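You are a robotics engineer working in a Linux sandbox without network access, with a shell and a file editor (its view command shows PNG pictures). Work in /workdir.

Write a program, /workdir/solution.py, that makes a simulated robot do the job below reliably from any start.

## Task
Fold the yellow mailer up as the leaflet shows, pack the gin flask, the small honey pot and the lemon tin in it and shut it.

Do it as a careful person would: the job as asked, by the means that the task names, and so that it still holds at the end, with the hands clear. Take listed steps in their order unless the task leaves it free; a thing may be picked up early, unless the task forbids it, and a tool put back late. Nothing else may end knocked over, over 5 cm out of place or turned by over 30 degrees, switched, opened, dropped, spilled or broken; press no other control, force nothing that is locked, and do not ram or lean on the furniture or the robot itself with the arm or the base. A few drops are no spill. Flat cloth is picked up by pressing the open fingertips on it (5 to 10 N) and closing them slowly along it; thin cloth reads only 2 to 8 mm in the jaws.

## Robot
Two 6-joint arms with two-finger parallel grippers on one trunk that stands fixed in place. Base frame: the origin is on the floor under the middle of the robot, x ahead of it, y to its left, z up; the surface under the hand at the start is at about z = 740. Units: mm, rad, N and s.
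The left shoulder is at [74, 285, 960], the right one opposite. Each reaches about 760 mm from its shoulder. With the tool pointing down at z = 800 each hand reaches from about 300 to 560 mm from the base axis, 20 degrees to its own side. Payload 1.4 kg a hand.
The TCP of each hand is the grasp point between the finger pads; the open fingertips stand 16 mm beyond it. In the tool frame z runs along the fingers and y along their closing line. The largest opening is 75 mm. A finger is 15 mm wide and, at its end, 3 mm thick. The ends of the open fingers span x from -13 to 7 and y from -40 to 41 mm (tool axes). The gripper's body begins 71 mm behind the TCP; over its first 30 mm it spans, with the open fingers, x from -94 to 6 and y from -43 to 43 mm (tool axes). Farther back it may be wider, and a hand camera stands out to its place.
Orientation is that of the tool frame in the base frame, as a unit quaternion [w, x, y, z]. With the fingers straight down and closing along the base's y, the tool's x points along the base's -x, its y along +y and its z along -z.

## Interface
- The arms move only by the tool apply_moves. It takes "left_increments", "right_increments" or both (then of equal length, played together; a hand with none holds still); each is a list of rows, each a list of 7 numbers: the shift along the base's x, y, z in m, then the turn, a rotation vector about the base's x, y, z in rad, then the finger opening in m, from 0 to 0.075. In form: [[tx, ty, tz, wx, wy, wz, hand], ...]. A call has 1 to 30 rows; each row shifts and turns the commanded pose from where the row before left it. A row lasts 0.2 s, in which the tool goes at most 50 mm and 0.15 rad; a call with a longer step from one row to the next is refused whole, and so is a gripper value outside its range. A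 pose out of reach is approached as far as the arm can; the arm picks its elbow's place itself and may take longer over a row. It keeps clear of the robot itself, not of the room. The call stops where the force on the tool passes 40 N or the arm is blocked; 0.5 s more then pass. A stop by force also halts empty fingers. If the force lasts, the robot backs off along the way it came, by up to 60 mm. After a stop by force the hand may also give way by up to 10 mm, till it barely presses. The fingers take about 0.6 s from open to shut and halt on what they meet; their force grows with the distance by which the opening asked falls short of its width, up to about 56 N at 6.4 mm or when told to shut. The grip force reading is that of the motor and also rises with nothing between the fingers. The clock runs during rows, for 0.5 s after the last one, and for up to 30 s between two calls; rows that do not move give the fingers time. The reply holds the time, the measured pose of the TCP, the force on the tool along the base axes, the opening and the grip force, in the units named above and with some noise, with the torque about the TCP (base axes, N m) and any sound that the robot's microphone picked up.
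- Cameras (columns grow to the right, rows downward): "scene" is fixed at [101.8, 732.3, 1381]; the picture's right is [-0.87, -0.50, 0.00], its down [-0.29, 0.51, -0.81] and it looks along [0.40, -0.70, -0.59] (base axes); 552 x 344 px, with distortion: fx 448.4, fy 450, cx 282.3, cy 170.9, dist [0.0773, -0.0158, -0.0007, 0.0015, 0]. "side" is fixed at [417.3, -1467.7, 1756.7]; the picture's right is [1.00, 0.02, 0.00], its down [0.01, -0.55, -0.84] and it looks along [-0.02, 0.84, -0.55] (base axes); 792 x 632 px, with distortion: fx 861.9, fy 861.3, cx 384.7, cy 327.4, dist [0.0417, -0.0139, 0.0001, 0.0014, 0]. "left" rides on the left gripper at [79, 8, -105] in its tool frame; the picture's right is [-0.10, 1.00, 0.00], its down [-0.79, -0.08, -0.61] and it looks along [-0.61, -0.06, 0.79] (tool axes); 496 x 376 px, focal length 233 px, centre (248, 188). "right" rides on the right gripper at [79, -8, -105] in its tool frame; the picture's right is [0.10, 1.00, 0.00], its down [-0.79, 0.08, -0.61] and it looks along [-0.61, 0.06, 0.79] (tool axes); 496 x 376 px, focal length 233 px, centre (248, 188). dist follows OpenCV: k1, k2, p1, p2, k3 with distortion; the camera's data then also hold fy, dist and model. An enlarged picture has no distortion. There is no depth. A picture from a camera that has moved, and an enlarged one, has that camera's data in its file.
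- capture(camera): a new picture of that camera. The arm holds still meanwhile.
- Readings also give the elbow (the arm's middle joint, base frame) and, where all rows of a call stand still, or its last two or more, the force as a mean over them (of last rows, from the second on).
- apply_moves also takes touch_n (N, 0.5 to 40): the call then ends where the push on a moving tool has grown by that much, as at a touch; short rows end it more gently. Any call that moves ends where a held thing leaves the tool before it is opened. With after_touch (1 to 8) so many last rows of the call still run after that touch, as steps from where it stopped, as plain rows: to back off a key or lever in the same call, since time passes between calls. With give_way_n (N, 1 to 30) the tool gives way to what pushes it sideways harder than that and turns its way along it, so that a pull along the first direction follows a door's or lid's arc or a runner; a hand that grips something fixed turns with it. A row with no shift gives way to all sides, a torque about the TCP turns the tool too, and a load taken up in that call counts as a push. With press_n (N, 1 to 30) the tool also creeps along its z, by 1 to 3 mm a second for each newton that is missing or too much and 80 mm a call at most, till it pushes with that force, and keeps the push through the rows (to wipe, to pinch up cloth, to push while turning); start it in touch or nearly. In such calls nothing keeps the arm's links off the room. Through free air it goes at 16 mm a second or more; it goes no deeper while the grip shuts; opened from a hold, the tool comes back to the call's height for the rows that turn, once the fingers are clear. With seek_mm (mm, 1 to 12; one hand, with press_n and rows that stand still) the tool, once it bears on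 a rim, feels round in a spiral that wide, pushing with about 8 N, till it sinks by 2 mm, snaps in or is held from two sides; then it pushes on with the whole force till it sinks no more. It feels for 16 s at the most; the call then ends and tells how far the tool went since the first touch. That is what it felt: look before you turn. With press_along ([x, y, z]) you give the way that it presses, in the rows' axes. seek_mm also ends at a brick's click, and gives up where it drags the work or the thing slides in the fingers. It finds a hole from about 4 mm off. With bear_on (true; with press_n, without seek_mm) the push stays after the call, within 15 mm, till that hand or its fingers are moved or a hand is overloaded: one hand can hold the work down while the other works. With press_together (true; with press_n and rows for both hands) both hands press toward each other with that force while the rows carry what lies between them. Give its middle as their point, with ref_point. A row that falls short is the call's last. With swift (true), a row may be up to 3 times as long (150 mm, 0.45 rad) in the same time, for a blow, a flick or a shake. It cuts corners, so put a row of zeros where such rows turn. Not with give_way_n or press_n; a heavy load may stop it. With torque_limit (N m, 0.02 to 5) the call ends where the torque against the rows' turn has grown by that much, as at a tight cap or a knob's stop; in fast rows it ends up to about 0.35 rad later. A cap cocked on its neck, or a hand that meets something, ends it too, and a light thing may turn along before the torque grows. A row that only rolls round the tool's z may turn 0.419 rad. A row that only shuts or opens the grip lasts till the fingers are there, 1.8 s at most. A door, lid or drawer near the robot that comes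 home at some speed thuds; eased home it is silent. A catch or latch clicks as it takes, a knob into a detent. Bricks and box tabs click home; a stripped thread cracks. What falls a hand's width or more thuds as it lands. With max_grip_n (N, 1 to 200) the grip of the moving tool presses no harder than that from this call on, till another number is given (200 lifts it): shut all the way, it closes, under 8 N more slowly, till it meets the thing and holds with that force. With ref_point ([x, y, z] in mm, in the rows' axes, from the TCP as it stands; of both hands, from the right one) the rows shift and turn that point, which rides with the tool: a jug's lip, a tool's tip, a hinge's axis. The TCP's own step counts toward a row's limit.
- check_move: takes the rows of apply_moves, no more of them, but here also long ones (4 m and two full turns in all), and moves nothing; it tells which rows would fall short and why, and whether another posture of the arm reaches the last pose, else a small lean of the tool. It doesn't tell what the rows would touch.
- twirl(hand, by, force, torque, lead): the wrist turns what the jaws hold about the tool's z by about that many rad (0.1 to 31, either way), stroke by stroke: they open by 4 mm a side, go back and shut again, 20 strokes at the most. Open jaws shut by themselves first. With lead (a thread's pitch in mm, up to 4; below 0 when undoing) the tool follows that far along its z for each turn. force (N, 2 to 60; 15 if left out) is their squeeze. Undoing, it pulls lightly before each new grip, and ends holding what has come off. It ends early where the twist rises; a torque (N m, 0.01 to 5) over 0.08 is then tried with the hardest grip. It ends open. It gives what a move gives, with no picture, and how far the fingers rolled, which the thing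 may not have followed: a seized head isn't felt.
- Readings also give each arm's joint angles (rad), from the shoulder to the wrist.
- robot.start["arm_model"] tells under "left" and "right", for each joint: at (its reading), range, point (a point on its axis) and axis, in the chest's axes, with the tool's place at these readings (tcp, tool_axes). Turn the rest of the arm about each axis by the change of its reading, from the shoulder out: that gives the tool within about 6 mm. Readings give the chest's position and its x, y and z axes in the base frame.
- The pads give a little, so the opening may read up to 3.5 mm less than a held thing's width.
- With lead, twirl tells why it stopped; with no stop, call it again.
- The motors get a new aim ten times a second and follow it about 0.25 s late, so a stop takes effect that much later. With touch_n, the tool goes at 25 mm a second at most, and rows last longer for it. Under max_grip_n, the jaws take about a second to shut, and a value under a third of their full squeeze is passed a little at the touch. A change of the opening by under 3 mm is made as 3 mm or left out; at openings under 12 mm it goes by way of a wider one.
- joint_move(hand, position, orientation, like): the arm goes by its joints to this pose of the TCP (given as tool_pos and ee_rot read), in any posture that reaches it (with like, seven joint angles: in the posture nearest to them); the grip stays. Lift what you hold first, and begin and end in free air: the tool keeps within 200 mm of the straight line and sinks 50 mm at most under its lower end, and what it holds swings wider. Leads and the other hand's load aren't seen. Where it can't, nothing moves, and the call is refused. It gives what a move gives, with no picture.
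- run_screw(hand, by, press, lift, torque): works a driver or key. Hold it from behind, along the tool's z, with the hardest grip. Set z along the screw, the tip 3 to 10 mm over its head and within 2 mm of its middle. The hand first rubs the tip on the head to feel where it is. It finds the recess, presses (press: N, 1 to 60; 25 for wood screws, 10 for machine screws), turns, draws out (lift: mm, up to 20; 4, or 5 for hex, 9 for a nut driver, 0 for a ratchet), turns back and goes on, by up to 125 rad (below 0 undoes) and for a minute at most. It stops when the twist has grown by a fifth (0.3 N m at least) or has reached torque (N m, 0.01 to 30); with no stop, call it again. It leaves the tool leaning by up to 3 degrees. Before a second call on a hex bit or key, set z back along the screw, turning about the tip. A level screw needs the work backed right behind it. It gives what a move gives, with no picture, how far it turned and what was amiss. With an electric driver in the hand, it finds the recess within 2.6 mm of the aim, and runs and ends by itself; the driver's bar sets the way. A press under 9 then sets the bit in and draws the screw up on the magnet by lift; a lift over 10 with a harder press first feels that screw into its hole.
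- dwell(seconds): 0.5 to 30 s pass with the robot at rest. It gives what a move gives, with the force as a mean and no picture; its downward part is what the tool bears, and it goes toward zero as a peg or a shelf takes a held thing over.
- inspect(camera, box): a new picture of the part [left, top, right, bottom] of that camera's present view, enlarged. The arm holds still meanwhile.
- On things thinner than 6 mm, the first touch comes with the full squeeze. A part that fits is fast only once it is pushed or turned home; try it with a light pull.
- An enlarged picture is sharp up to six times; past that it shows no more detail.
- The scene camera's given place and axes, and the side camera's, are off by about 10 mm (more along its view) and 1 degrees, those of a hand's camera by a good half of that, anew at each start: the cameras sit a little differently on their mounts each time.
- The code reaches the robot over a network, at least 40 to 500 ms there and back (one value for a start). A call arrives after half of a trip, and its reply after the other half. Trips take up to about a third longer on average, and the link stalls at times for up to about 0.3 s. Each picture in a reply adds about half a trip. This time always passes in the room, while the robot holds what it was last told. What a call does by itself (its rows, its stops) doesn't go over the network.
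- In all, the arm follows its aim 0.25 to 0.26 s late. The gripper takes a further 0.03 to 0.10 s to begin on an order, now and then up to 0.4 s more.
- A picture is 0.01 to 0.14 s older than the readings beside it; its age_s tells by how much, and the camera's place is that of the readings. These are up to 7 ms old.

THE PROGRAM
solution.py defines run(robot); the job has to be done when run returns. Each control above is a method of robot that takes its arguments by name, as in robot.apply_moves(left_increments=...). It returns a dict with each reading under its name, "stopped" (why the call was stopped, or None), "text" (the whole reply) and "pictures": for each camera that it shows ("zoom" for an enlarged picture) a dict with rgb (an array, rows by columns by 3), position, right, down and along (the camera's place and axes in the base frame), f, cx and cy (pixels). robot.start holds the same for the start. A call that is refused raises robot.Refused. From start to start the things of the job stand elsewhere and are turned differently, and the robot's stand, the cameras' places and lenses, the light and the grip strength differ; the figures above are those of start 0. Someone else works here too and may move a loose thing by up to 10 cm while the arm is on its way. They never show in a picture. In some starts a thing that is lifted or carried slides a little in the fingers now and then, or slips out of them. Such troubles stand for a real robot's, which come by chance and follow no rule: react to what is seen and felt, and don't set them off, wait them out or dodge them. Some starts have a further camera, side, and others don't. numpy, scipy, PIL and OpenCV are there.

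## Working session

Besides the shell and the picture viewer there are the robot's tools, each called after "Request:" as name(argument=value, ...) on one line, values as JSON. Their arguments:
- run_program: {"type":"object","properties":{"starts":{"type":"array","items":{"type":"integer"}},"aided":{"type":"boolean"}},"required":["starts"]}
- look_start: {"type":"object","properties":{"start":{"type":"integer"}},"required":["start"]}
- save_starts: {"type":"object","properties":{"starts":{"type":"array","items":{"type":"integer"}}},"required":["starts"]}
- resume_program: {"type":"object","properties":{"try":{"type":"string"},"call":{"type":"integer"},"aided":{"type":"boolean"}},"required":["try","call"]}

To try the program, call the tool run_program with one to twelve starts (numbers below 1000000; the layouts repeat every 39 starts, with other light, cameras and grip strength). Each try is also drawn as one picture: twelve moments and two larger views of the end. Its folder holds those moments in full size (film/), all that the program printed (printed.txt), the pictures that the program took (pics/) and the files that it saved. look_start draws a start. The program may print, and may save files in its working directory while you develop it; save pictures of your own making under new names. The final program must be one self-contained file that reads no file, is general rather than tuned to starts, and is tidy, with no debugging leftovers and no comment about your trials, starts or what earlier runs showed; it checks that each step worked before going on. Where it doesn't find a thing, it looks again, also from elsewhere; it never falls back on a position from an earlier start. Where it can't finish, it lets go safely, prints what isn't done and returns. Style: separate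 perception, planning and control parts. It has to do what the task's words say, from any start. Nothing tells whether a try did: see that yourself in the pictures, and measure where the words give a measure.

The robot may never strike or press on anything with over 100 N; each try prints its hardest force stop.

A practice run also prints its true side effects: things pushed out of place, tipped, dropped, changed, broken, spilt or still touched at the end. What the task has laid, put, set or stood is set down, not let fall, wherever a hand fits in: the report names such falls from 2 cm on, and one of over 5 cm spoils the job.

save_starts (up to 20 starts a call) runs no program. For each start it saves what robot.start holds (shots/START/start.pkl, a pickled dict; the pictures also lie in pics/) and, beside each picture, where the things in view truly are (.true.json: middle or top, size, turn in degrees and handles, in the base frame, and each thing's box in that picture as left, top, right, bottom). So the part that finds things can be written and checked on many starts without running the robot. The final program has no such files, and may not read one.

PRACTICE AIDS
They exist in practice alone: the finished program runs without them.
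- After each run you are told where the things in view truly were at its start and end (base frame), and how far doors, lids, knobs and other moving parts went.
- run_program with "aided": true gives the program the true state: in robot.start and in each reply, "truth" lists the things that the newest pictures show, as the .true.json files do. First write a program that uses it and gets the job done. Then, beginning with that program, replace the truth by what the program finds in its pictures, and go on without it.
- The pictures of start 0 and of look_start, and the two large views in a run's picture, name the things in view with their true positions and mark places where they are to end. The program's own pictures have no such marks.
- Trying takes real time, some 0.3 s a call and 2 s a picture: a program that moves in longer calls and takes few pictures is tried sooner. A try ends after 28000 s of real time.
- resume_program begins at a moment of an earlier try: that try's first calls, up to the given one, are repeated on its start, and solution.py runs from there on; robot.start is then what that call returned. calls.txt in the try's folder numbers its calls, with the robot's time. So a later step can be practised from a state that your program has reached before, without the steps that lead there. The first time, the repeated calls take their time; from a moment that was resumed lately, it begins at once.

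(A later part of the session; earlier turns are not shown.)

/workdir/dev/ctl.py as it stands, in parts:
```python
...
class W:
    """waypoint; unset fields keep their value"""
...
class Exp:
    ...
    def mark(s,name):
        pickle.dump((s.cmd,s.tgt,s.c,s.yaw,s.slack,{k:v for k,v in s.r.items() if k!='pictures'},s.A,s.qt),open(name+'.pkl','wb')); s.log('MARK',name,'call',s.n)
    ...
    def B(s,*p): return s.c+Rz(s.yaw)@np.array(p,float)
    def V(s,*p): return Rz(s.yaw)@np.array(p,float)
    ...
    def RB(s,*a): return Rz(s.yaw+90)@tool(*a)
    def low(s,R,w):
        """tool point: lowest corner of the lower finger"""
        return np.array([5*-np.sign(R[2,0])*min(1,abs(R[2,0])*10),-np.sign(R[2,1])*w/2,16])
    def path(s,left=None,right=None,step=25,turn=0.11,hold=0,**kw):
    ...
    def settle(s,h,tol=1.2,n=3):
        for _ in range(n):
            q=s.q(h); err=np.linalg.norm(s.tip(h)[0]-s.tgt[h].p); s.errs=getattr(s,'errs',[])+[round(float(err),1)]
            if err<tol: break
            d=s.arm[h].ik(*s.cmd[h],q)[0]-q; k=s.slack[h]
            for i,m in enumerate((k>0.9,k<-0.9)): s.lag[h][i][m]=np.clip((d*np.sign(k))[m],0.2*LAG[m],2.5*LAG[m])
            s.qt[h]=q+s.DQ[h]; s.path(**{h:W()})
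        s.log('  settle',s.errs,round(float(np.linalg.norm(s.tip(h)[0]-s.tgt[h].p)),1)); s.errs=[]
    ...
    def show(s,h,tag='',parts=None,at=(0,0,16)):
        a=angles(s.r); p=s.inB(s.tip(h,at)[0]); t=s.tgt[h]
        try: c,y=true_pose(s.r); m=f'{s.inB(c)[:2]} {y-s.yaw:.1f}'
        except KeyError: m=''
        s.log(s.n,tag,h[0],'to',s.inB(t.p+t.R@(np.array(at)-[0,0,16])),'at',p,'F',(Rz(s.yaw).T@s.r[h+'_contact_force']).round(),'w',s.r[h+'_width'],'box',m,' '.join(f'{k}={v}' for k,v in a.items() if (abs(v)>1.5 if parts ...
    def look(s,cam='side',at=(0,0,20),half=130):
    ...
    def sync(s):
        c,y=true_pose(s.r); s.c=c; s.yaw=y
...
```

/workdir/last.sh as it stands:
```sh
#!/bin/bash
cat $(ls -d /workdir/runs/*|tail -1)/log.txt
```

```bash
cd /workdir; cat dev/base.py dev/model.py dev/ctl.py
```

```text
import numpy as np, cv2, pickle, time, os, json
from scipy.spatial.transform import Rotation as Rot
np.set_printoptions(precision=1,suppress=True,linewidth=200)
def unit(v): v=np.asarray(v,float); return v/np.linalg.norm(v)
def rv(v): return Rot.from_rotvec(v).as_matrix()
def Rz(d): return rv([0,0,np.radians(d)])
def quatR(q): return Rot.from_quat([q[1],q[2],q[3],q[0]]).as_matrix()
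DOWN=np.diag([-1.,1,-1])
def frame(z,x):
    z=unit(z); x=np.asarray(x,float); x=unit(x-z*(x@z)); return np.column_stack([x,np.cross(z,x),z])
def proj(p,P):
    d=np.asarray(P,float)-p['position']; w=d@p['along']; x=d@p['right']/w; y=d@p['down']/w
    if 'dist' in p:
        k1,k2,p1,p2,k3=p['dist']; r2=x*x+y*y; f=1+k1*r2+k2*r2*r2
        x,y=x*f+2*p1*x*y+p2*(r2+2*x*x),y*f+p1*(r2+2*y*y)+2*p2*x*y
    return np.stack([x*p['f']+p['cx'],y*p.get('fy',p['f'])+p['cy']],-1)
def loadpic(path):
    p=json.load(open(path[:-4]+'.json'))
    for k in ['position','right','down','along']: p[k]=np.array(p[k])
    p['rgb']=cv2.imread(path)[:,:,::-1].copy(); return p
class Bot:
    def __init__(s,robot):
        s.robot=robot; s.r=robot.start; s.f=open('log.txt','w')
        s.cmd={h:[s.pos(h),s.rot(h),s.r[h+'_width']] for h in ['left','right']}
        s.hist=[]; s.n=0
    def log(s,*a): print(*a,file=s.f,flush=True)
    def pos(s,h): return np.array(s.r[h+'_tool_pos'],float)
    def rot(s,h): return quatR(s.r[h+'_ee_rot'])
    def force(s,h): return np.array(s.r[h+'_contact_force'],float)
    def go(s,left=None,right=None,step=25,turn=0.12,n=1,**kw):
        tg={h:t for h,t in [('left',left),('right',right)] if t is not None}
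        N=n; rows={}
        for h,t in tg.items():
            c=s.cmd[h]; t=tg[h]=[c[i] if i>=len(t) or t[i] is None else (np.array(t[i],float) if i<2 else t[i]) for i in range(3)]
            w=Rot.from_matrix(t[1]@c[1].T).as_rotvec(); d=t[0]-c[0]
            N=max(N,int(np.ceil(np.linalg.norm(d)/step)),int(np.ceil(np.linalg.norm(w)/turn))); rows[h]=(d,w,t[2])
        for k in range(0,N,30):
            m=min(30,N-k)
            s.r=s.robot.apply_moves(**{h+'_increments':[[*(d/N/1000),*(w/N),g/1000]]*m for h,(d,w,g) in rows.items()},**kw); s.n+=1
            if s.r['stopped']: s.log('STOP',s.r['stopped']); break
        for h,t in tg.items():
            s.cmd[h]=t if not s.r['stopped'] else [s.pos(h),s.rot(h),t[2]]
        s.hist.append(({h:list(c) for h,c in s.cmd.items()},{k:v for k,v in s.r.items() if k not in('pictures','text')}))
        if 'click' in s.r['text'] or 'sound' in s.r['text']: s.log('SOUND',[l for l in s.r['text'].split('\n') if 'click' in l or 'sound' in l])
        return s.r
    def zoom(s,cam,P,half):
        p=s.robot.start['pictures'][cam] if cam in('scene','side') else None
        c=proj(p,P); h=half*p['f']/((np.array(P)-p['position'])@p['along']); a=p['rgb'].shape[1]/p['rgb'].shape[0]
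        s.r={**s.r,**s.robot.inspect(camera=cam,box=[float(x) for x in(c[0]-h*a,c[1]-h,c[0]+h*a,c[1]+h)])}; s.n+=1
        return s.r['pictures']['zoom']
    def cap(s,cam):
        s.r={**s.r,**s.robot.capture(camera=cam)}; s.n+=1; return s.r['pictures'][cam]
    def save(s): pickle.dump(s.hist,open('hist.pkl','wb'))
class Arm:
    def __init__(s,m,chest=(0,0,960)):
        I=[0,1,3,4,5,6]; s.I=I
        s.at=np.array(m['at'])[I]; s.lim=np.array(m['range'])[I]; s.pt=np.array(m['point'])[I]+chest
        s.ax=np.array(m['axis'])[I]; s.ax/=np.linalg.norm(s.ax,axis=1)[:,None]
        s.tcp=np.array(m['tcp'])+chest; u,_,v=np.linalg.svd(np.array(m['tool_axes']).T); s.R0=u@v
    def fk(s,q,full=False):
        R=np.eye(3); t=np.zeros(3); P=[];A=[]
        for i in range(6):
            P.append(R@s.pt[i]+t); A.append(R@s.ax[i])
            a=s.ax[i]; th=q[i]-s.at[i]; K=np.array([[0,-a[2],a[1]],[a[2],0,-a[0]],[-a[1],a[0],0]])
            r=np.eye(3)+np.sin(th)*K+(1-np.cos(th))*K@K
            t=t+R@(s.pt[i]-r@s.pt[i]); R=R@r
        p=R@s.tcp+t
        if full: return p,R@s.R0,np.array(P),np.array(A)
        return p,R@s.R0
    def jac(s,q):
        p,R,P,A=s.fk(q,True); return np.vstack([np.cross(A,p-P).T,A.T])
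    def ik(s,p,R,q=None,it=40):
        q=s.at.copy() if q is None else np.array(q,float)
        for _ in range(it):
            p0,R0,P,A=s.fk(q,True); e=np.r_[(p-p0)/200,Rot.from_matrix(R@R0.T).as_rotvec()]
            if np.abs(e).max()<2e-4: break
            J=np.vstack([np.cross(A,p0-P).T/200,A.T])
            d=np.linalg.solve(J.T@J+1e-3*np.eye(6),J.T@e); d*=min(1,0.5/np.abs(d).max())
            q=np.clip(q+d,s.lim[:,0],s.lim[:,1])
        return q,np.abs(e).max()
def q6(r,h): return np.array(r[h+'_joint angles'])[[0,1,3,4,5,6]]
def tool(yaw=0,pitch=0,roll=0):
    """yaw about z; pitch>0: fingers point away from the camera side (forward); roll>0: fingers point left"""
    return Rz(yaw)@rv([0,-np.radians(pitch),0])@rv([np.radians(roll),0,0])@DOWN
SPH=np.array([(0,1,0,0,10,6),(0,1,-8,3,-10,11),(0,1,-12,5,-35,15),(0,1,-45,8,-45,13),(0,1,-85,6,-55,12),(0,1,-5,10,-58,12),
    (0,2,-5,28,-72,15),(0,2,-84,30,-72,15),(0,2,-44,28,-72,15),
    (0,0,-44,0,-100,30),(0,0,-44,0,-135,31),(0,0,-44,0,-170,32),(0,0,87,0,-116,18),(0,0,45,0,-116,8),(0,0,10,0,-116,8),(0,0,-85,0,-95,14),
    (1,0,70,0,-76,34),(1,0,35,0,-72,30),(1,0,65,0,-45,32),(1,0,-4,0,-3,47),(1,2,9,8,0,42),
    (2,0,-45,0,20,45),(2,0,-100,0,35,42),(2,0,-160,0,40,42)],float)
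_m=SPH[SPH[:,1]>0].copy(); _m[:,3]*=-1; SPG=np.r_[SPH[:,1]==1,-1.*(_m[:,1]==1)]; SPH=np.vstack([SPH,_m])
def spheres(arm,h,q,g):
    p,R,P,Ax=arm.fk(q,True); head=(1 if h=='left' else -1)*Ax[4]; pitch=Ax[3]; f=unit(P[3]-P[2])
    O=np.array([p,P[3],P[3]]); M=np.array([R,np.column_stack([head,pitch,np.cross(head,pitch)]),np.column_stack([f,pitch,np.cross(f,pitch)])])
    loc=SPH[:,2:5].copy(); loc[:,1]+=SPG*g/2; i=SPH[:,0].astype(int)
    return O[i]+np.einsum('sij,sj->si',M[i],loc)
def gap(a,b): return (np.linalg.norm(a[:,None]-b[None],axis=2)-SPH[:,5][:,None]-SPH[:,5]).min()
from base import *
T=3.0; ZT=740.0
def mir(p): return [(-x,y) for x,y in p]
def sym(p): return p+mir(p)[::-1]
def flipy(p): return [(x,-y) for x,y in p]
EAR=[(90,57.4),(136,57.4),(139,60.8),(139,93),(114.5,108),(90,109.3)]
WING=[(82,114),(92,117),(102.5,125.3),(116,139.5),(129.6,158.3),(129.6,192.7),(82,209.6)]
# name: parent, hinge point, hinge axis, outline
PANELS={'base':(None,None,None,[(93.3,-54),(93.3,54),(-93.3,54),(-93.3,-54)]),
 'front':('base',(0,-54),(-1,0),sym([(90,-54),(90,-111.2),(10.5,-111.2),(7.4,-103.8),(0.1,-100.7)])),
 'back':('base',(0,54),(1,0),sym([(90,54),(90,112)])),
 'lid':('back',(0,112),(1,0),sym([(82,112),(82,216.7)])),
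 'tuck':('lid',(0,216.7),(1,0),sym([(76.6,216.7),(76.6,249),(75,256.5),(70.7,263),(64.2,267.3),(56.6,268.8)]))}
for s,k in((1,'R'),(-1,'L')):
    m=(lambda p:p) if s>0 else mir
    PANELS['fe'+k]=('front',(90*s,0),(0,-s),m(flipy(EAR)))
    PANELS['be'+k]=('back',(90*s,0),(0,-s),m(EAR))
    PANELS['out'+k]=('base',(93.3*s,0),(0,-s),m([(93.3,-55.2),(151.3,-55.2),(151.3,55.2),(93.3,55.2)]))
    PANELS['top'+k]=('out'+k,(151.3*s,0),(0,-s),m([(151.3,-51.2),(158.2,-51),(158.2,51),(151.3,51.2)]))
    PANELS['in'+k]=('top'+k,(158.2*s,0),(0,-s),m([(158.2,-51),(213,-48.3),(213,48.3),(158.2,51)]))
    PANELS['wing'+k]=('lid',(82*s,0),(0,-s),m(WING))
LONG={'front':'front wall','back':'back wall','lid':'lid','tuck':'tuck flap'}
for k,n in(('R','right'),('L','left')):
    LONG.update({'fe'+k:n+' front ear','be'+k:n+' back ear','out'+k:n+' outer wall','top'+k:n+' wall top','in'+k:n+' inner wall','wing'+k:n+' lid wing'})
SHORT={'yellow mailer '+v:k for k,v in LONG.items()}
def angles(r): return {SHORT[t['name']]:t['now'] for t in r['truth'] if t['name'] in SHORT}
def true_pose(r):
    th={t['name']:t for t in r['truth']}; m=th['yellow mailer']; c=np.array(m['centre'],float); c[2]=741.5
    num=0j
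    for n,t in th.items():
        if n in SHORT and PANELS[SHORT[n]][0]=='base':
            a=complex(*PANELS[SHORT[n]][1]); b=complex(*(np.array(t['pivot'])-c)[:2]); num+=b*a.conjugate()
    y=m['yaw']
    if abs(num)>0: y=y+0.5*((np.degrees(np.angle(num))-y+180)%360-180)
    return c,y
def panel_frames(ang):
    F={'base':(np.eye(3),np.zeros(3))}
    for n,(par,p,a,_) in PANELS.items():
        if par:
            R,t=F[par]; r=rv(np.radians(ang.get(n,0))*np.array([*a,0.])); p=np.array([*p,0.])
            F[n]=(R@r,t+R@(p-r@p))
    return F
def flat_edges(step=4):
    """outline samples of the flat blank: points, outward normals"""
    polys=[np.array(v[3],'f4') for v in PANELS.values()]; P=[];N=[]
    for po in polys:
        sg=np.sign(cv2.contourArea(po,True))
        for a,b in zip(po,np.roll(po,-1,0)):
            L=np.linalg.norm(b-a)
            if L<6: continue
            d=(b-a)/L; n=sg*np.array([d[1],-d[0]])
            for t in np.linspace(2.5,L-2.5,max(1,int(L/step))):
                p=a+d*t
                if all(cv2.pointPolygonTest(q,tuple(map(float,p+n*k)),False)<0 for q in polys for k in(2,6)): P.append([*p,1.5]);N.append([*n,0])
    return np.array(P),np.array(N)
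FP,FN=flat_edges()
def yellow(rgb):
    f=rgb.astype('f4'); return np.minimum(f[...,0],f[...,1]*1.15)-f[...,2]
def samp(im,uv): return cv2.remap(im,uv[...,0].astype('f4'),uv[...,1].astype('f4'),cv2.INTER_LINEAR,borderValue=float('nan'))
def moved(p,x):
    R=rv(x[3:]); q=dict(p); q['position']=p['position']+x[:3]
    for k in('right','down','along'): q[k]=R@p[k]
    return q
def fit_cam(p,c,yaw,x0=None,radii=(40,30,20,12,8,5,3,3),dark=None):
    """camera pose correction from the flat blank at a known place"""
    Y=cv2.GaussianBlur(yellow(p['rgb']),(0,0),0.7); G=p['rgb'].astype('f4').mean(2)
    lev=np.percentile(Y[Y>30],60); Y=np.clip(Y/lev,-0.1,1.1)
    R=Rz(yaw); P=FP@R.T+c; N=FN@R.T; x=np.zeros(6) if x0 is None else x0.copy()
    white=np.percentile(G,80)
    for rad in radii:
        q=moved(p,x); uv=proj(q,P-0.5); uv=proj(q,P)-0.5
        t=proj(q,P+np.cross([0,0,1],N))-0.5-uv; n=np.stack([t[:,1],-t[:,0]],1); n/=np.linalg.norm(n,axis=1)[:,None]
        n*=np.sign(((proj(q,P+N)-0.5-uv)*n).sum(1))[:,None]
        s=np.arange(-rad-4,rad+4.1,0.5); S=uv[:,None]+s[None,:,None]*n[:,None]
        y=samp(Y,S); g=samp(G,S)
        d=(y[:,6:-10]-y[:,10:-6]); ok=(g[:,16:]>0.45*white)&(y[:,16:]<0.4)
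        d=np.nan_to_num(d*ok); ss=s[8:-8]
        j=np.argmax(d*np.exp(-0.3*(ss/rad)**2),1); i=np.arange(len(j)); good=(d[i,j]>0.3)&(j>0)&(j<len(ss)-1)&((P-q['position'])@q['along']>20)
        j=np.clip(j,1,len(ss)-2); a,b,cc=d[i,j-1],d[i,j],d[i,j+1]
        off=ss[j]+0.5*np.clip(0.5*(a-cc)/(a-2*b+cc-1e-9),-1,1)
        tgt=uv+off[:,None]*n
        f=lambda x:((proj(moved(p,x),P[good])-0.5-tgt[good])*n[good]).sum(1)
        for it in range(4):
            r=f(x); J=np.stack([(f(x+e)-r)/e.sum() for e in np.diag([.1,.1,.1,1e-3,1e-3,1e-3])],1)
            w=1/(1+(r/(0.2*rad))**2); pr=np.diag([1/15**2]*3+[1/0.08**2]*3)*(0.3*rad)**2*3
            x=x-np.linalg.solve(J.T@(J*w[:,None])+pr,J.T@(w*r)+pr@x)
    r=f(x); return x,np.sum(np.abs(r)<1),np.median(np.abs(r)),(np.flatnonzero(good),r)
def draw(p,c,yaw,ang={},k=2,col=(0,0,255)):
    im=cv2.resize(p['rgb'][:,:,::-1].copy(),None,fx=k,fy=k,interpolation=cv2.INTER_CUBIC); R=Rz(yaw)
    for n,(r,t) in panel_frames(ang).items():
        P=np.array([[x,y,1.5] for x,y in PANELS[n][3]]); P=(P@r.T+t)@R.T+c
        if ((P-p['position'])@p['along']).min()>5: cv2.polylines(im,[((proj(p,P)*k-0.5)*16).astype('i4')],True,col,1,cv2.LINE_AA,4)
    return im
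from model import *
STD=('clock','left_','right_','chest','left joints','right joints')
KP=np.array([80,80,80,12,10,10.]); LAG=np.array([5,13,10,8,6,5])*1e-3
class W:
    """waypoint; unset fields keep their value"""
    def __init__(s,p=None,R=None,w=None,F=None,at=None): s.p=p;s.R=R;s.w=w;s.F=F;s.at=at
class Exp:
    DQ={'right':np.radians([-1.3,-0.8,1.5,-1,-2.8,0.4]),'left':np.radians([-0.1,-1,2.1,-3,-1.3,-0.1])}
    def __init__(s,robot,state=None):
        s.robot=robot; s.r=robot.start; s.f=open('log.txt','w'); s.n=0; s.hist=[]; s.pics=[]
        s.st=pickle.load(open('/workdir/shots/0/start.pkl','rb'))
        s.arm={h:Arm(s.st['arm_model'][h]) for h in('left','right')}
        s.lag={h:np.array([LAG,LAG]) for h in s.arm}; s.c=np.array([398.3,-62.6,741.5]); s.yaw=-98.3; s.A={}
        if state: s.cmd,s.tgt,s.c,s.yaw,s.slack,s.r,s.A,s.qt=pickle.load(open('/workdir/runs/'+state+'.pkl','rb'))
        else:
            s.cmd={h:s.read(h) for h in s.arm}; s.slack={h:np.zeros(6) for h in s.arm}; s.qt={h:s.q(h)+s.DQ[h] for h in s.arm}
            s.tgt={h:W(*s.tip(h),s.r[h+'_width'],np.zeros(3)) for h in s.arm}
    def log(s,*a): print(*a,file=s.f,flush=True)
    def mark(s,name):
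        pickle.dump((s.cmd,s.tgt,s.c,s.yaw,s.slack,{k:v for k,v in s.r.items() if k!='pictures'},s.A,s.qt),open(name+'.pkl','wb')); s.log('MARK',name,'call',s.n)
    def read(s,h): return np.array(s.r[h+'_tool_pos'],float),quatR(s.r[h+'_ee_rot'])
    def q(s,h): return s.arm[h].ik(*s.read(h),q6(s.r,h))[0]
    def tip(s,h,at=(0,0,16)):
        p,R=s.arm[h].fk(s.q(h)+s.DQ[h]); return p+R@at,R
    def B(s,*p): return s.c+Rz(s.yaw)@np.array(p,float)
    def V(s,*p): return Rz(s.yaw)@np.array(p,float)
    def inB(s,p): return Rz(s.yaw).T@(p-s.c)
    def RB(s,*a): return Rz(s.yaw+90)@tool(*a)
    def low(s,R,w):
        """tool point: lowest corner of the lower finger"""
        return np.array([5*-np.sign(R[2,0])*min(1,abs(R[2,0])*10),-np.sign(R[2,1])*w/2,16])
    def path(s,left=None,right=None,step=25,turn=0.11,hold=0,**kw):
        P={h:(w if isinstance(w,list) else [w]) for h,w in(('left',left),('right',right)) if w is not None}
        seq={h:[] for h in P}; qs={h:[] for h in P}
        for k in range(max(len(w) for w in P.values())):
            N=1; seg={}
            for h,ws in P.items():
                c=s.tgt[h]; t=ws[min(k,len(ws)-1)]; R=c.R if t.R is None else t.R
                p=c.p if t.p is None else t.p if t.at is None else t.p-R@(np.array(t.at)-[0,0,16])
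                t=W(p,R,c.w if t.w is None else t.w,c.F if t.F is None else np.array(t.F,float))
                a=Rot.from_matrix(t.R@c.R.T).as_rotvec(); seg[h]=(c,t,a); s.tgt[h]=t
                N=max(N,int(np.ceil(max(np.linalg.norm(t.p-c.p)/step,np.linalg.norm(a)/turn,np.linalg.norm(t.F-c.F)/5))))
            for h,(c,t,a) in seg.items():
                A=s.arm[h]
                for f in np.arange(1,N+1)/N:
                    R=rv(a*f)@c.R; p=c.p+f*(t.p-c.p); q,err=A.ik(p-16*R[:,2],R,s.qt[h])
                    if err>2e-3: s.log('UNREACH',h,s.inB(p),err,np.degrees(q)); raise RuntimeError('unreachable')
                    s.slack[h]=np.clip(s.slack[h]+(q-s.qt[h])/0.002,-1,1); s.qt[h]=q
                    _,_,O,X=A.fk(q,True); tau=np.cross(X,p-O)@(c.F+f*(t.F-c.F))/1000
                    k=s.slack[h]; qc=q+np.where(k>0,s.lag[h][0],s.lag[h][1])*k+tau/KP
                    seq[h].append((*A.fk(qc-s.DQ[h]),t.w)); qs[h].append((q,t.w))
        mg=1e9
        for k in range(len(qs[h])):
            mg=min(mg,gap(*[spheres(s.arm[a],a,*(qs[a][k] if a in P else (s.qt[a],s.tgt[a].w))) for a in('left','right')]))
        if mg<10: s.log('GAP',round(mg))
        if mg<-12: raise RuntimeError('arms too close')
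        rows={h:[] for h in P}
        for h in P:
            for p,R,g in seq[h]+[seq[h][-1]]*hold:
                c=s.cmd[h]; rows[h].append([*((p-c[0])/1000),*Rot.from_matrix(R@c[1].T).as_rotvec(),g/1000]); s.cmd[h]=(p,R)
        X=np.hstack([rows[h] for h in P]); out=[]
        for x in X:
            x=x.reshape(-1,7).copy(); n=int(max(np.linalg.norm(x[:,:3],axis=1).max()/0.049,np.linalg.norm(x[:,3:6],axis=1).max()/0.148))+1
            x[:,:6]/=n; out+=[x]*n
        for k in range(0,len(out),30):
            s.r=s.robot.apply_moves(**{h+'_increments':[x[i].tolist() for x in out[k:k+30]] for i,h in enumerate(P)},**kw); s.n+=1
            ex=[l for l in s.r['text'].split('\n') if not l.startswith(STD)]
            if ex: s.log('TEXT',ex)
            s.A.update(angles(s.r))
            if s.r['stopped'] or any('short by' in l for l in ex):
                s.look('side'); raise RuntimeError('stopped')
        for h in P: s.hist.append((h,s.cmd[h],s.tgt[h].F,s.qt[h]-s.DQ[h],{k:v for k,v in s.r.items() if k.startswith(h)}))
        pickle.dump(s.hist,open('hist.pkl','wb'))
    def settle(s,h,tol=1.2,n=3):
        for _ in range(n):
            q=s.q(h); err=np.linalg.norm(s.tip(h)[0]-s.tgt[h].p); s.errs=getattr(s,'errs',[])+[round(float(err),1)]
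            if err<tol: break
            d=s.arm[h].ik(*s.cmd[h],q)[0]-q; k=s.slack[h]
            for i,m in enumerate((k>0.9,k<-0.9)): s.lag[h][i][m]=np.clip((d*np.sign(k))[m],0.2*LAG[m],2.5*LAG[m])
            s.qt[h]=q+s.DQ[h]; s.path(**{h:W()})
        s.log('  settle',s.errs,round(float(np.linalg.norm(s.tip(h)[0]-s.tgt[h].p)),1)); s.errs=[]
    def here(s,h):
        """take the measured pose as the planned one"""
        s.tgt[h].p,s.tgt[h].R=s.tip(h); s.qt[h]=s.q(h)+s.DQ[h]
    def show(s,h,tag='',parts=None,at=(0,0,16)):
        a=angles(s.r); p=s.inB(s.tip(h,at)[0]); t=s.tgt[h]
        try: c,y=true_pose(s.r); m=f'{s.inB(c)[:2]} {y-s.yaw:.1f}'
        except KeyError: m=''
        s.log(s.n,tag,h[0],'to',s.inB(t.p+t.R@(np.array(at)-[0,0,16])),'at',p,'F',(Rz(s.yaw).T@s.r[h+'_contact_force']).round(),'w',s.r[h+'_width'],'box',m,' '.join(f'{k}={v}' for k,v in a.items() if (abs(v)>1.5 if parts is None else k in parts)))
    def look(s,cam='side',at=(0,0,20),half=130):
        if cam in('left','right') and half<100:
            sg=1 if cam=='right' else -1; d=np.array(at)-[79,-8*sg,-105]; z=d@[-.61,.06*sg,.79]; u=248+233*(d@[.1*sg,1,0])/z; v=188+233*(d@[-.79,.08*sg,-.61])/z; k=233*half/z
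            r=s.robot.inspect(camera=cam,box=[u-k*1.32,v-k,u+k*1.32,v+k]); p=r['pictures']['zoom']
        elif cam in('left','right'): r=s.robot.capture(camera=cam); p=r['pictures'][cam]
        elif half is None: r=s.robot.capture(camera=cam); p=r['pictures'][cam]
        else:
            p0=s.st['pictures'][cam]; P=s.B(*at); c=proj(p0,P); h=half*p0['f']/((P-p0['position'])@p0['along']); a=p0['rgb'].shape[1]/p0['rgb'].shape[0]
            r=s.robot.inspect(camera=cam,box=[float(x) for x in(c[0]-h*a,c[1]-h,c[0]+h*a,c[1]+h)]); p=r['pictures']['zoom']
        s.r={**s.r,**r}; s.n+=1; s.A.update(angles(s.r))
        im=cv2.resize((255*(p['rgb'][:,:,::-1]/255.)**0.8).astype('u1'),(440,330),interpolation=cv2.INTER_AREA); cv2.putText(im,str(s.n),(5,20),0,0.7,(0,0,255),2)
        s.pics.append(im); L=s.pics+[0*im]*(-len(s.pics)%3)
        cv2.imwrite('/workdir/v/a.png',np.vstack([np.hstack(L[i:i+3]) for i in range(0,len(L),3)]))
        return p
    def sync(s):
        c,y=true_pose(s.r); s.c=c; s.yaw=y
def guard(f):
    def run(robot):
        try: f(robot)
        except RuntimeError as x: print('ERR',x)
    return run
```

View /workdir/start0/pics/000_side.png

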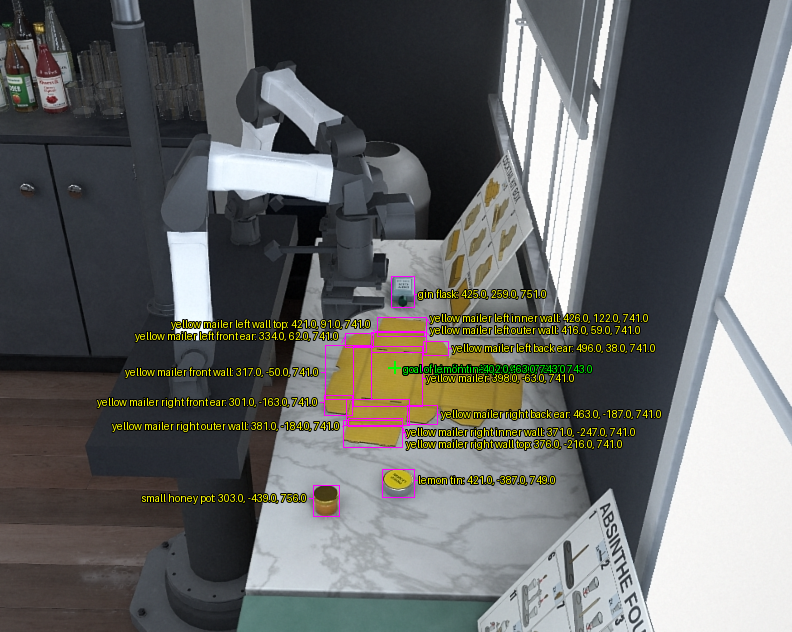

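View /workdir/start0/pics/000_scene.png

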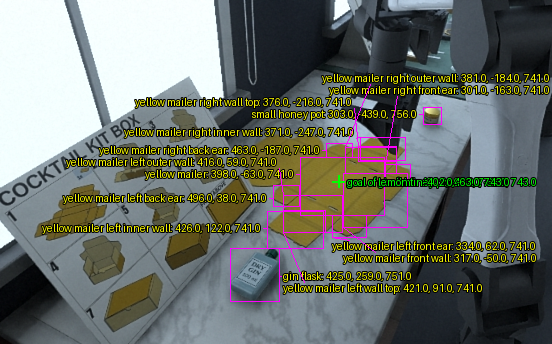

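```bash
cd /workdir; cat shots/0/pics/000_side.true.json | head -150; ls runs/044_start0 runs/044_start0/*; ls pics v
```

```text
{"time_s": 0.0, "things": [{"name": "yellow mailer", "centre": [398.0, -63.0, 741.0], "size": [186.0, 108.0, 3.0], "yaw": -98.0, "tilt": 0, "foot_top_z": [740.0, 743.0], "box": [353, 346, 422, 406]}, {"name": "gin flask", "centre": [425.0, 259.0, 751.0], "size": [54.0, 108.0, 23.0], "yaw": 180.0, "tilt": 0, "foot_top_z": [740.0, 763.0], "box": [391, 276, 414, 307]}, {"name": "yellow mailer inside", "top": [402.0, -63.0, 743.0], "size": [142.0, 81.0], "yaw": -98.0}, {"name": "small honey pot", "centre": [303.0, -439.0, 756.0], "size": [41.0, 41.0, 33.0], "yaw": 156.0, "tilt": 0, "foot_top_z": [740.0, 773.0], "box": [313, 485, 339, 516]}, {"name": "lemon tin", "centre": [421.0, -387.0, 749.0], "size": [52.0, 52.0, 19.0], "yaw": 136.0, "tilt": 0, "foot_top_z": [740.0, 759.0], "box": [382, 469, 414, 497]}, {"name": "yellow mailer left front ear", "centre": [334.0, 62.0, 741.0], "handles": [[341.0, 79.0, 741.0]], "moves": "turns", "axis": [0.99, -0.15, 0.0], "pivot": [329.0, 39.0, 741.0], "now": -0.0, "shut_open": [90.0, 0.0], "box": [345, 333, 373, 347]}, {"name": "yellow mailer front wall", "centre": [317.0, -50.0, 741.0], "moves": "turns", "axis": [0.15, 0.99, 0.0], "pivot": [345.0, -55.0, 741.0], "now": 0.0, "shut_open": [90.0, 0.0], "box": [325, 345, 371, 399]}, {"name": "yellow mailer left outer wall", "centre": [416.0, 59.0, 741.0], "moves": "turns", "axis": [0.99, -0.15, 0.0], "pivot": [412.0, 30.0, 741.0], "now": -0.0, "shut_open": [90.0, 0.0], "box": [371, 332, 426, 352]}, {"name": "yellow mailer left wall top", "centre": [421.0, 91.0, 741.0], "moves": "turns", "axis": [0.99, -0.15, 0.0], "pivot": [420.0, 87.0, 741.0], "now": 0.0, "shut_open":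 [90.0, 0.0], "box": [377, 331, 424, 336]}, {"name": "yellow mailer right inner wall", "centre": [371.0, -247.0, 741.0], "handles": [[368.0, -268.0, 741.0]], "moves": "turns", "axis": [-0.99, 0.15, 0.0], "pivot": [376.0, -219.0, 741.0], "now": 0.0, "shut_open": [90.0, 0.0], "box": [343, 420, 402, 447]}, {"name": "yellow mailer right wall top", "centre": [376.0, -216.0, 741.0], "moves": "turns", "axis": [-0.99, 0.15, 0.0], "pivot": [376.0, -212.0, 741.0], "now": 0.0, "shut_open": [90.0, 0.0], "box": [348, 418, 402, 426]}, {"name": "yellow mailer right front ear", "centre": [301.0, -163.0, 741.0], "handles": [[302.0, -182.0, 741.0]], "moves": "turns", "axis": [-0.99, 0.15, 0.0], "pivot": [303.0, -139.0, 741.0], "now": -0.0, "shut_open": [90.0, 0.0], "box": [324, 395, 352, 415]}, {"name": "yellow mailer right outer wall", "centre": [381.0, -184.0, 741.0], "moves": "turns", "axis": [-0.99, 0.15, 0.0], "pivot": [385.0, -155.0, 741.0], "now": -0.0, "shut_open": [90.0, 0.0], "box": [346, 399, 409, 425]}, {"name": "yellow mailer left inner wall", "centre": [426.0, 122.0, 741.0], "handles": [[429.0, 143.0, 741.0]], "moves": "turns", "axis": [0.99, -0.15, 0.0], "pivot": [421.0, 94.0, 741.0], "now": 0.0, "shut_open": [90.0, 0.0], "box": [377, 317, 426, 336]}, {"name": "yellow mailer left back ear", "centre": [496.0, 38.0, 741.0], "handles": [[495.0, 57.0, 741.0]], "moves": "turns", "axis": [0.99, -0.15, 0.0], "pivot": [494.0, 14.0, 741.0], "now": 0.0, "shut_open": [90.0, 0.0], "box": [423, 341, 448, 355]}, {"name": "yellow mailer right back ear", "centre": [463.0, -187.0, 741.0], "handles": [[456.0, -204.0, 741.0]], "moves": "turns", "axis": [-0.99, 0.15, 0.0], "pivot": [468.0, -164.0, 741.0], "now": 0.0, "shut_open": [90.0, 0.0], "box": [407, 405, 437, 424]}]}runs/044_start0/calls.txt
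runs/044_start0/film.png
runs/044_start0/hist.pkl
runs/044_start0/log.txt
runs/044_start0/printed.txt
runs/044_start0/solution.py

runs/044_start0:
calls.txt
film
film.png
hist.pkl
log.txt
pics
printed.txt
solution.py

runs/044_start0/film:
00_0s.png
01_0s.png
02_0s.png
03_6s.png
04_6s.png
05_6s.png
06_6s.png
07_6s.png
08_6s.png
09_10s.png
10_10s.png
11_10s.png

runs/044_start0/pics:
006_zoom.json
006_zoom.png
pics:

v:
a.png
b.png
m_left.png
m_right.png
m_scene.png
```

```bash
cd /workdir; sed -i 's/if mg<-12: raise/if mg<-3: raise/' dev/ctl.py
cat >> dev/ctl.py <<'E'
def swing(e,h,point,axis,deg,step=6,**kw):
    """waypoints that turn the present target about an axis (box frame)"""
    t=e.tgt[h]; n=int(np.ceil(abs(deg)/step)); P=e.B(*point); out=[]
    for f in np.arange(1,n+1)/n:
        r=rv(e.V(*axis)*np.radians(deg)*f); out.append(W(P+r@(t.p-P),r@t.R,**kw))
    return out
E
cat > solution.py <<'E'
import sys; sys.path.insert(0,'/workdir/dev')
from ctl import *
@guard
def run(robot):
    e=Exp(robot,'032_start0/end'); B=e.B; V=e.V; e.sync(); P=['front','feR']
    R=e.RB(0,0,55); t=np.radians(35); p=np.array([90+33*np.cos(t),-82,33*np.sin(t)-0.5])
    e.path(right=[W(B(160,-82,60),F=(0,0,0)),W(B(*p+[30,0,25]),R,30),W(B(*p+[25,0,2]))]); e.settle('right'); e.show('right','out',P)
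    e.path(right=W(B(*p)),step=6); e.show('right','in',P); e.look('side',(110,-70,20),70)
    e.path(right=W(w=0),hold=3); e.show('right','pinch',P); e.mark('pinched')
    for k in range(3):
        e.path(right=swing(e,'right',(0,-54,0),(-1,0,0),17)); e.show('right','lift',P)
    e.look('side',(110,-70,20),90)
    e.path(right=swing(e,'right',(0,-54,0),(-1,0,0),-28)); e.show('right','back',P)
    e.path(right=W(w=25),hold=2); t=e.tgt['right']; e.path(right=W(t.p-45*t.R[:,2])); e.show('right','off',P); e.look('side',(60,-70,20),120); e.mark('end')
E
tail -1 runs/032_start0/calls.txt; ls runs/032_start0
```

```text
31 42.9 s inspect
calls.txt
end.pkl
film
film.png
hist.pkl
log.txt
pics
printed.txt
solution.py
```

Request:
resume_program(try="032_start0", call=31, aided=true)

```text
start 0: the program ran to its end; ended at 60 s after 15 calls; force stops 0; side effects: kit box is still touched; kit box back is still touched; picture: runs/045_start0/film.png
truly, at the start (base frame, mm): yellow mailer middle [398.0, -63.0, 741.0], turned -98.0 degrees; gin flask middle [425.0, 259.0, 751.0], turned 180.0 degrees; yellow mailer inside top [402.0, -63.0, 743.0], turned -98.0 degrees; small honey pot middle [303.0, -439.0, 756.0], turned 156.0 degrees; lemon tin middle [421.0, -387.0, 749.0], turned 136.0 degrees; yellow mailer left front ear middle [334.0, 62.0, 741.0], turned to -0.0 degrees (shut 90.0, open 0.0); yellow mailer front wall middle [317.0, -50.0, 741.0], turned to 0.0 degrees (shut 90.0, open 0.0); yellow mailer left outer wall middle [416.0, 59.0, 741.0], turned to -0.0 degrees (shut 90.0, open 0.0); yellow mailer left wall top middle [421.0, 91.0, 741.0], turned to 0.0 degrees (shut 90.0, open 0.0); yellow mailer right inner wall middle [371.0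, -247.0, 741.0], turned to 0.0 degrees (shut 90.0, open 0.0); yellow mailer right wall top middle [376.0, -216.0, 741.0], turned to 0.0 degrees (shut 90.0, open 0.0); yellow mailer right front ear middle [301.0, -163.0, 741.0], turned to -0.0 degrees (shut 90.0, open 0.0); yellow mailer right outer wall middle [381.0, -184.0, 741.0], turned to -0.0 degrees (shut 90.0, open 0.0); yellow mailer left inner wall middle [426.0, 122.0, 741.0], turned to 0.0 degrees (shut 90.0, open 0.0); yellow mailer left back ear middle [496.0, 38.0, 741.0], turned to 0.0 degrees (shut 90.0, open 0.0); yellow mailer right back ear middle [463.0, -187.0, 741.0], turned to 0.0 degrees (shut 90.0, open 0.0)
truly, at the end (base frame, mm): yellow mailer middle [409.0, -66.0, 741.0], turned -95.0 degrees; gin flask middle [425.0, 259.0, 751.0], turned 180.0 degrees; yellow mailer inside top [413.0, -67.0, 743.0], turned -95.0 degrees; small honey pot middle [303.0, -439.0, 756.0], turned 156.0 degrees; lemon tin middle [421.0, -387.0, 749.0], turned 136.0 degrees; yellow mailer left outer wall middle [419.0, 56.0, 742.0], turned to 0.9 degrees (shut 90.0, open 0.0); yellow mailer right front ear middle [322.0, -172.0, 758.0], turned to 20.3 degrees (shut 90.0, open 0.0); yellow mailer right wall top middle [396.0, -221.0, 742.0], turned to 0.2 degrees (shut 90.0, open 0.0); yellow mailer right inner wall middle [393.0, -252.0, 742.0], turned to -0.2 degrees (shut 90.0, open 0.0); yellow mailer left back ear middle [499.0, 40.0, 742.0], turned to 1.4 degrees (shut 90.0, open 0.0); yellow mailer back wall middle [491.0, -73.0, 741.0], turned to 0.0 degrees (shut 90.0, open 0.0); yellow mailer right outer wall middle [398.0, -188.0, 741.0], turned to -0.0 degrees (shut 90.0, open 0.0); yellow mailer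 left wall top middle [421.0, 88.0, 742.0], turned to -0.0 degrees (shut 90.0, open 0.0); yellow mailer left front ear middle [338.0, 53.0, 751.0], turned to 0.7 degrees (shut 90.0, open 0.0); yellow mailer front wall middle [328.0, -60.0, 751.0], turned to 18.9 degrees (shut 90.0, open 0.0); yellow mailer left inner wall middle [424.0, 120.0, 743.0], turned to -0.0 degrees (shut 90.0, open 0.0)
truly, parts that move: yellow mailer left front ear turns from 90 (shut) to 0 (open) degrees: -0 at the start, -0.6 to 0.7 on the way, 0.7 at the end; yellow mailer front wall turns from 90 (shut) to 0 (open) degrees: 0 at the start, 0 to 49 on the way, 18.9 at the end; yellow mailer left outer wall turns from 90 (shut) to 0 (open) degrees: -0 at the start, -0 to 6 on the way, 0.9 at the end; yellow mailer left wall top turns from 90 (shut) to 0 (open) degrees: 0 at the start, 0 to 0 on the way, -0 at the end; yellow mailer right inner wall turns from 90 (shut) to 0 (open) degrees: 0 at the start, -0.2 to 9.8 on the way, -0.2 at the end; yellow mailer right wall top turns from 90 (shut) to 0 (open) degrees: 0 at the start, 0 to 8.2 on the way, 0.2 at the end; yellow mailer right front ear turns from 90 (shut) to 0 (open) degrees: -0 at the start, -0 to 35.5 on the way, 20.3 at the end; yellow mailer right outer wall turns from 90 (shut) to 0 (open) degrees: -0 at the start, -24.1 to 0.3 on the way, -0 at the end
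```

```bash
cd /workdir; ./last.sh
```

```text
  settle [2.2, 3.0, 1.4] 0.4
4 out r to [142.  -82.   20.4] at [142.2 -81.8  20.7] F [ 0.  1. -1.] w 30.1 box [0. 0.] 0.0 feR=18.9 front=0.0
5 in r to [117.  -82.   18.4] at [117.8 -81.4  17.4] F [ 2.  2. -0.] w 30.1 box [0. 0.] 0.0 feR=18.9 front=0.0
7 pinch r to [117.  -82.   18.4] at [116.5 -81.5  19.5] F [ 1.  1. -1.] w 1.8 box [0. 0.] 0.0 feR=34.3 front=0.0
MARK pinched call 7
8 lift r to [117.  -75.4  25.8] at [117.  -75.6  26.4] F [-2. -5.  1.] w 1.8 box [1.  0.1] -0.0 feR=34.5 front=16.1
9 lift r to [117.  -66.9  30.9] at [117.8 -65.   34.2] F [-3. -8.  7.] w 2.1 box [0.9 1.1] 0.8 feR=34.6 front=31.7
10 lift r to [117.  -57.3  33.4] at [119.2 -52.9  56.2] F [-2. -7. 15.] w 2.3 box [4.9 1.4] 1.0 feR=35.5 front=49.0
12 back r to [117.  -72.6  27.9] at [118.8 -73.4  28.2] F [ 5.  4. -1.] w 2.1 box [1.9 1.2] 0.0 feR=35.2 front=18.7
14 off r to [153.9 -62.5  51.7] at [153.  -64.1  52.9] F [-2. -2. -1.] w 25.1 box [1.9 1.2] 0.0 feR=20.3 front=18.9
MARK end call 15
```

View /workdir/v/a.png

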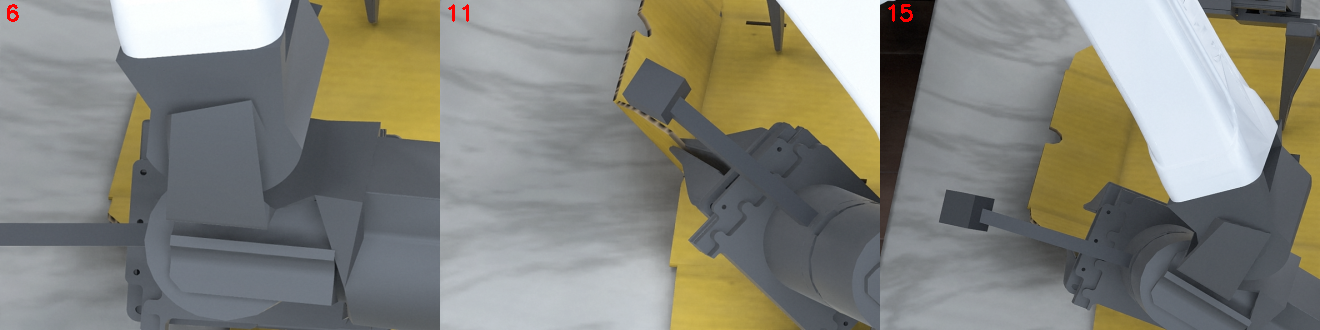

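```bash
cd /workdir
cat > solution.py <<'E'
import sys; sys.path.insert(0,'/workdir/dev')
from ctl import *
@guard
def run(robot):
    e=Exp(robot,'045_start0/end'); B=e.B; V=e.V; e.sync(); P=['front','feR','feL']; X=68
    a=np.array([3,e.low(e.RB(90,0,-10),30)[1],16])
    def arc(t,r,roll,off=2.5):
        t=np.radians(t); return W(B(X,-54-r*np.cos(t)-off*np.sin(t),r*np.sin(t)-off*np.cos(t)),e.RB(90,20,roll),30,at=a)
    e.path(right=[W(B(130,-110,70)),W(B(X,-130,35),e.RB(90,20,-25),30,at=a),arc(12,70,-25)]); e.settle('right'); e.show('right','out',P,a)
    e.path(right=[arc(12,54,-25),arc(19,53,-25)],step=5); e.show('right','under',P,a)
    for ts in ((30,40,50,60),(70,80,90),(100,110,120,130),(140,150,160),(165,170),(175,180)):
        e.path(right=[arc(t,np.interp(t,[20,55,80],[53,51,42]),np.interp(t,[90,150],[-25,-10])) for t in ts],step=6); e.show('right',ts[-1],P,a)
    e.look('side',(60,-30,20),100)
    e.path(right=[arc(t,42,-15) for t in range(165,70,-10)],step=10); e.show('right','back',P,a)
    e.path(right=W(B(X,-70,85),at=a)); e.show('right','off',P,a); e.look('side',(60,-30,20),120); e.mark('end')
E
tail -1 runs/045_start0/calls.txt
```

```text
46 59.7 s inspect
```

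Request:
resume_program(try="045_start0", call=46, aided=true)

```text
start 0: the program ran to its end; ended at 82 s after 13 calls; force stops 0; side effects: kit box is still touched; kit box back is still touched; picture: runs/046_start0/film.png
truly, at the start (base frame, mm): yellow mailer middle [398.0, -63.0, 741.0], turned -98.0 degrees; gin flask middle [425.0, 259.0, 751.0], turned 180.0 degrees; yellow mailer inside top [402.0, -63.0, 743.0], turned -98.0 degrees; small honey pot middle [303.0, -439.0, 756.0], turned 156.0 degrees; lemon tin middle [421.0, -387.0, 749.0], turned 136.0 degrees; yellow mailer left front ear middle [334.0, 62.0, 741.0], turned to -0.0 degrees (shut 90.0, open 0.0); yellow mailer front wall middle [317.0, -50.0, 741.0], turned to 0.0 degrees (shut 90.0, open 0.0); yellow mailer left outer wall middle [416.0, 59.0, 741.0], turned to -0.0 degrees (shut 90.0, open 0.0); yellow mailer left wall top middle [421.0, 91.0, 741.0], turned to 0.0 degrees (shut 90.0, open 0.0); yellow mailer right inner wall middle [371.0, -247.0, 741.0], turned to 0.0 degrees (shut 90.0, open 0.0); yellow mailer right wall top middle [376.0, -216.0, 741.0], turned to 0.0 degrees (shut 90.0, open 0.0); yellow mailer right front ear middle [301.0, -163.0, 741.0], turned to -0.0 degrees (shut 90.0, open 0.0); yellow mailer right outer wall middle [381.0, -184.0, 741.0], turned to -0.0 degrees (shut 90.0, open 0.0); yellow mailer left inner wall middle [426.0, 122.0, 741.0], turned to 0.0 degrees (shut 90.0, open 0.0); yellow mailer left back ear middle [496.0, 38.0, 741.0], turned to 0.0 degrees (shut 90.0, open 0.0); yellow mailer right back ear middle [463.0, -187.0, 741.0], turned to 0.0 degrees (shut 90.0, open 0.0)
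truly, at the end (base frame, mm): yellow mailer middle [409.0, -66.0, 741.0], turned -95.0 degrees; gin flask middle [425.0, 259.0, 751.0], turned 180.0 degrees; yellow mailer inside top [413.0, -67.0, 743.0], turned -95.0 degrees; small honey pot middle [303.0, -439.0, 756.0], turned 156.0 degrees; lemon tin middle [421.0, -387.0, 749.0], turned 136.0 degrees; yellow mailer left outer wall middle [419.0, 56.0, 742.0], turned to 0.9 degrees (shut 90.0, open 0.0); yellow mailer left back ear middle [499.0, 40.0, 742.0], turned to 1.4 degrees (shut 90.0, open 0.0); yellow mailer back wall middle [491.0, -73.0, 741.0], turned to 0.0 degrees (shut 90.0, open 0.0); yellow mailer right front ear middle [323.0, -172.0, 759.0], turned to 20.3 degrees (shut 90.0, open 0.0); yellow mailer left wall top middle [421.0, 88.0, 742.0], turned to -0.0 degrees (shut 90.0, open 0.0); yellow mailer left front ear middle [339.0, 53.0, 752.0], turned to 0.7 degrees (shut 90.0, open 0.0); yellow mailer front wall middle [328.0, -60.0, 752.0], turned to 21.8 degrees (shut 90.0, open 0.0); yellow mailer left inner wall middle [424.0, 120.0, 743.0], turned to -0.0 degrees (shut 90.0, open 0.0); yellow mailer right outer wall middle [398.0, -188.0, 741.0], turned to -0.0 degrees (shut 90.0, open 0.0); yellow mailer right wall top middle [396.0, -221.0, 742.0], turned to 0.2 degrees (shut 90.0, open 0.0); yellow mailer left lid wing middle [582.0, 23.0, 742.0], turned to 1.3 degrees (shut 90.0, open 0.0)
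truly, parts that move: yellow mailer left front ear turns from 90 (shut) to 0 (open) degrees: -0 at the start, -0.6 to 0.7 on the way, 0.7 at the end; yellow mailer front wall turns from 90 (shut) to 0 (open) degrees: 0 at the start, 0 to 49 on the way, 21.8 at the end; yellow mailer left outer wall turns from 90 (shut) to 0 (open) degrees: -0 at the start, -0 to 6 on the way, 0.9 at the end; yellow mailer left wall top turns from 90 (shut) to 0 (open) degrees: 0 at the start, 0 to 0 on the way, -0 at the end; yellow mailer right inner wall turns from 90 (shut) to 0 (open) degrees: 0 at the start, -0.2 to 9.8 on the way, -0.2 at the end; yellow mailer right wall top turns from 90 (shut) to 0 (open) degrees: 0 at the start, 0 to 8.2 on the way, 0.2 at the end; yellow mailer right front ear turns from 90 (shut) to 0 (open) degrees: -0 at the start, -0 to 35.5 on the way, 20.3 at the end; yellow mailer right outer wall turns from 90 (shut) to 0 (open) degrees: -0 at the start, -24.1 to 0.3 on the way, -0 at the end
```

```bash
cd /workdir; ./last.sh
```

```text
  settle [3.0, 1.1] 1.1
2 out r to [  68.  -123.    12.1] at [  69.  -123.1   11.7] F [ 1. -0. -4.] w 29.9 box [0. 0.] 0.0 feR=20.3 front=18.9 feL=0.7
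3 under r to [  68.  -104.9   14.9] at [  69.4 -106.    14.4] F [-1. -1. -3.] w 30.1 box [0. 0.] 0.0 feR=20.3 front=22.3 feL=0.7
4 60 r to [ 68.  -80.8  41.4] at [ 67.6 -79.7  43.3] F [ 1. -4.  1.] w 29.9 box [0. 0.] 0.0 feR=20.3 front=21.8 feL=0.7
5 90 r to [ 68.  -56.5  42. ] at [ 68.3 -55.5  42.9] F [ 2. -3.  0.] w 29.9 box [0. 0.] 0.0 feR=20.3 front=21.8 feL=0.7
6 130 r to [ 68.  -28.9  33.8] at [ 68.1 -28.7  34.8] F [ 1. -4.  0.] w 29.9 box [0. 0.] 0.0 feR=20.3 front=21.8 feL=0.7
GAP 5
7 160 r to [ 68.  -15.4  16.7] at [ 68.5 -14.6  18.1] F [ 1. -3.  1.] w 29.9 box [0. 0.] 0.0 feR=20.3 front=21.8 feL=0.7
GAP 5
8 170 r to [ 68.  -13.1   9.8] at [ 69.2 -12.7  10.9] F [ 1. -3.  1.] w 29.9 box [0. 0.] 0.0 feR=20.3 front=21.8 feL=0.7
GAP 6
9 180 r to [ 68.  -12.    2.5] at [67.5 -9.7  5. ] F [ 0. -2.  2.] w 29.9 box [0. 0.] 0.0 feR=20.3 front=21.8 feL=0.7
GAP 7
11 back r to [ 68.  -67.3  39.9] at [ 68.  -67.2  41.7] F [-2.  4. -2.] w 29.9 box [0. 0.] 0.0 feR=20.3 front=21.8 feL=0.7
12 off r to [ 68. -70.  85.] at [ 65.8 -70.5  87.1] F [ 0.  0. -2.] w 29.9 box [0. 0.] 0.0 feR=20.3 feL=0.7 front=21.8
MARK end call 13
```

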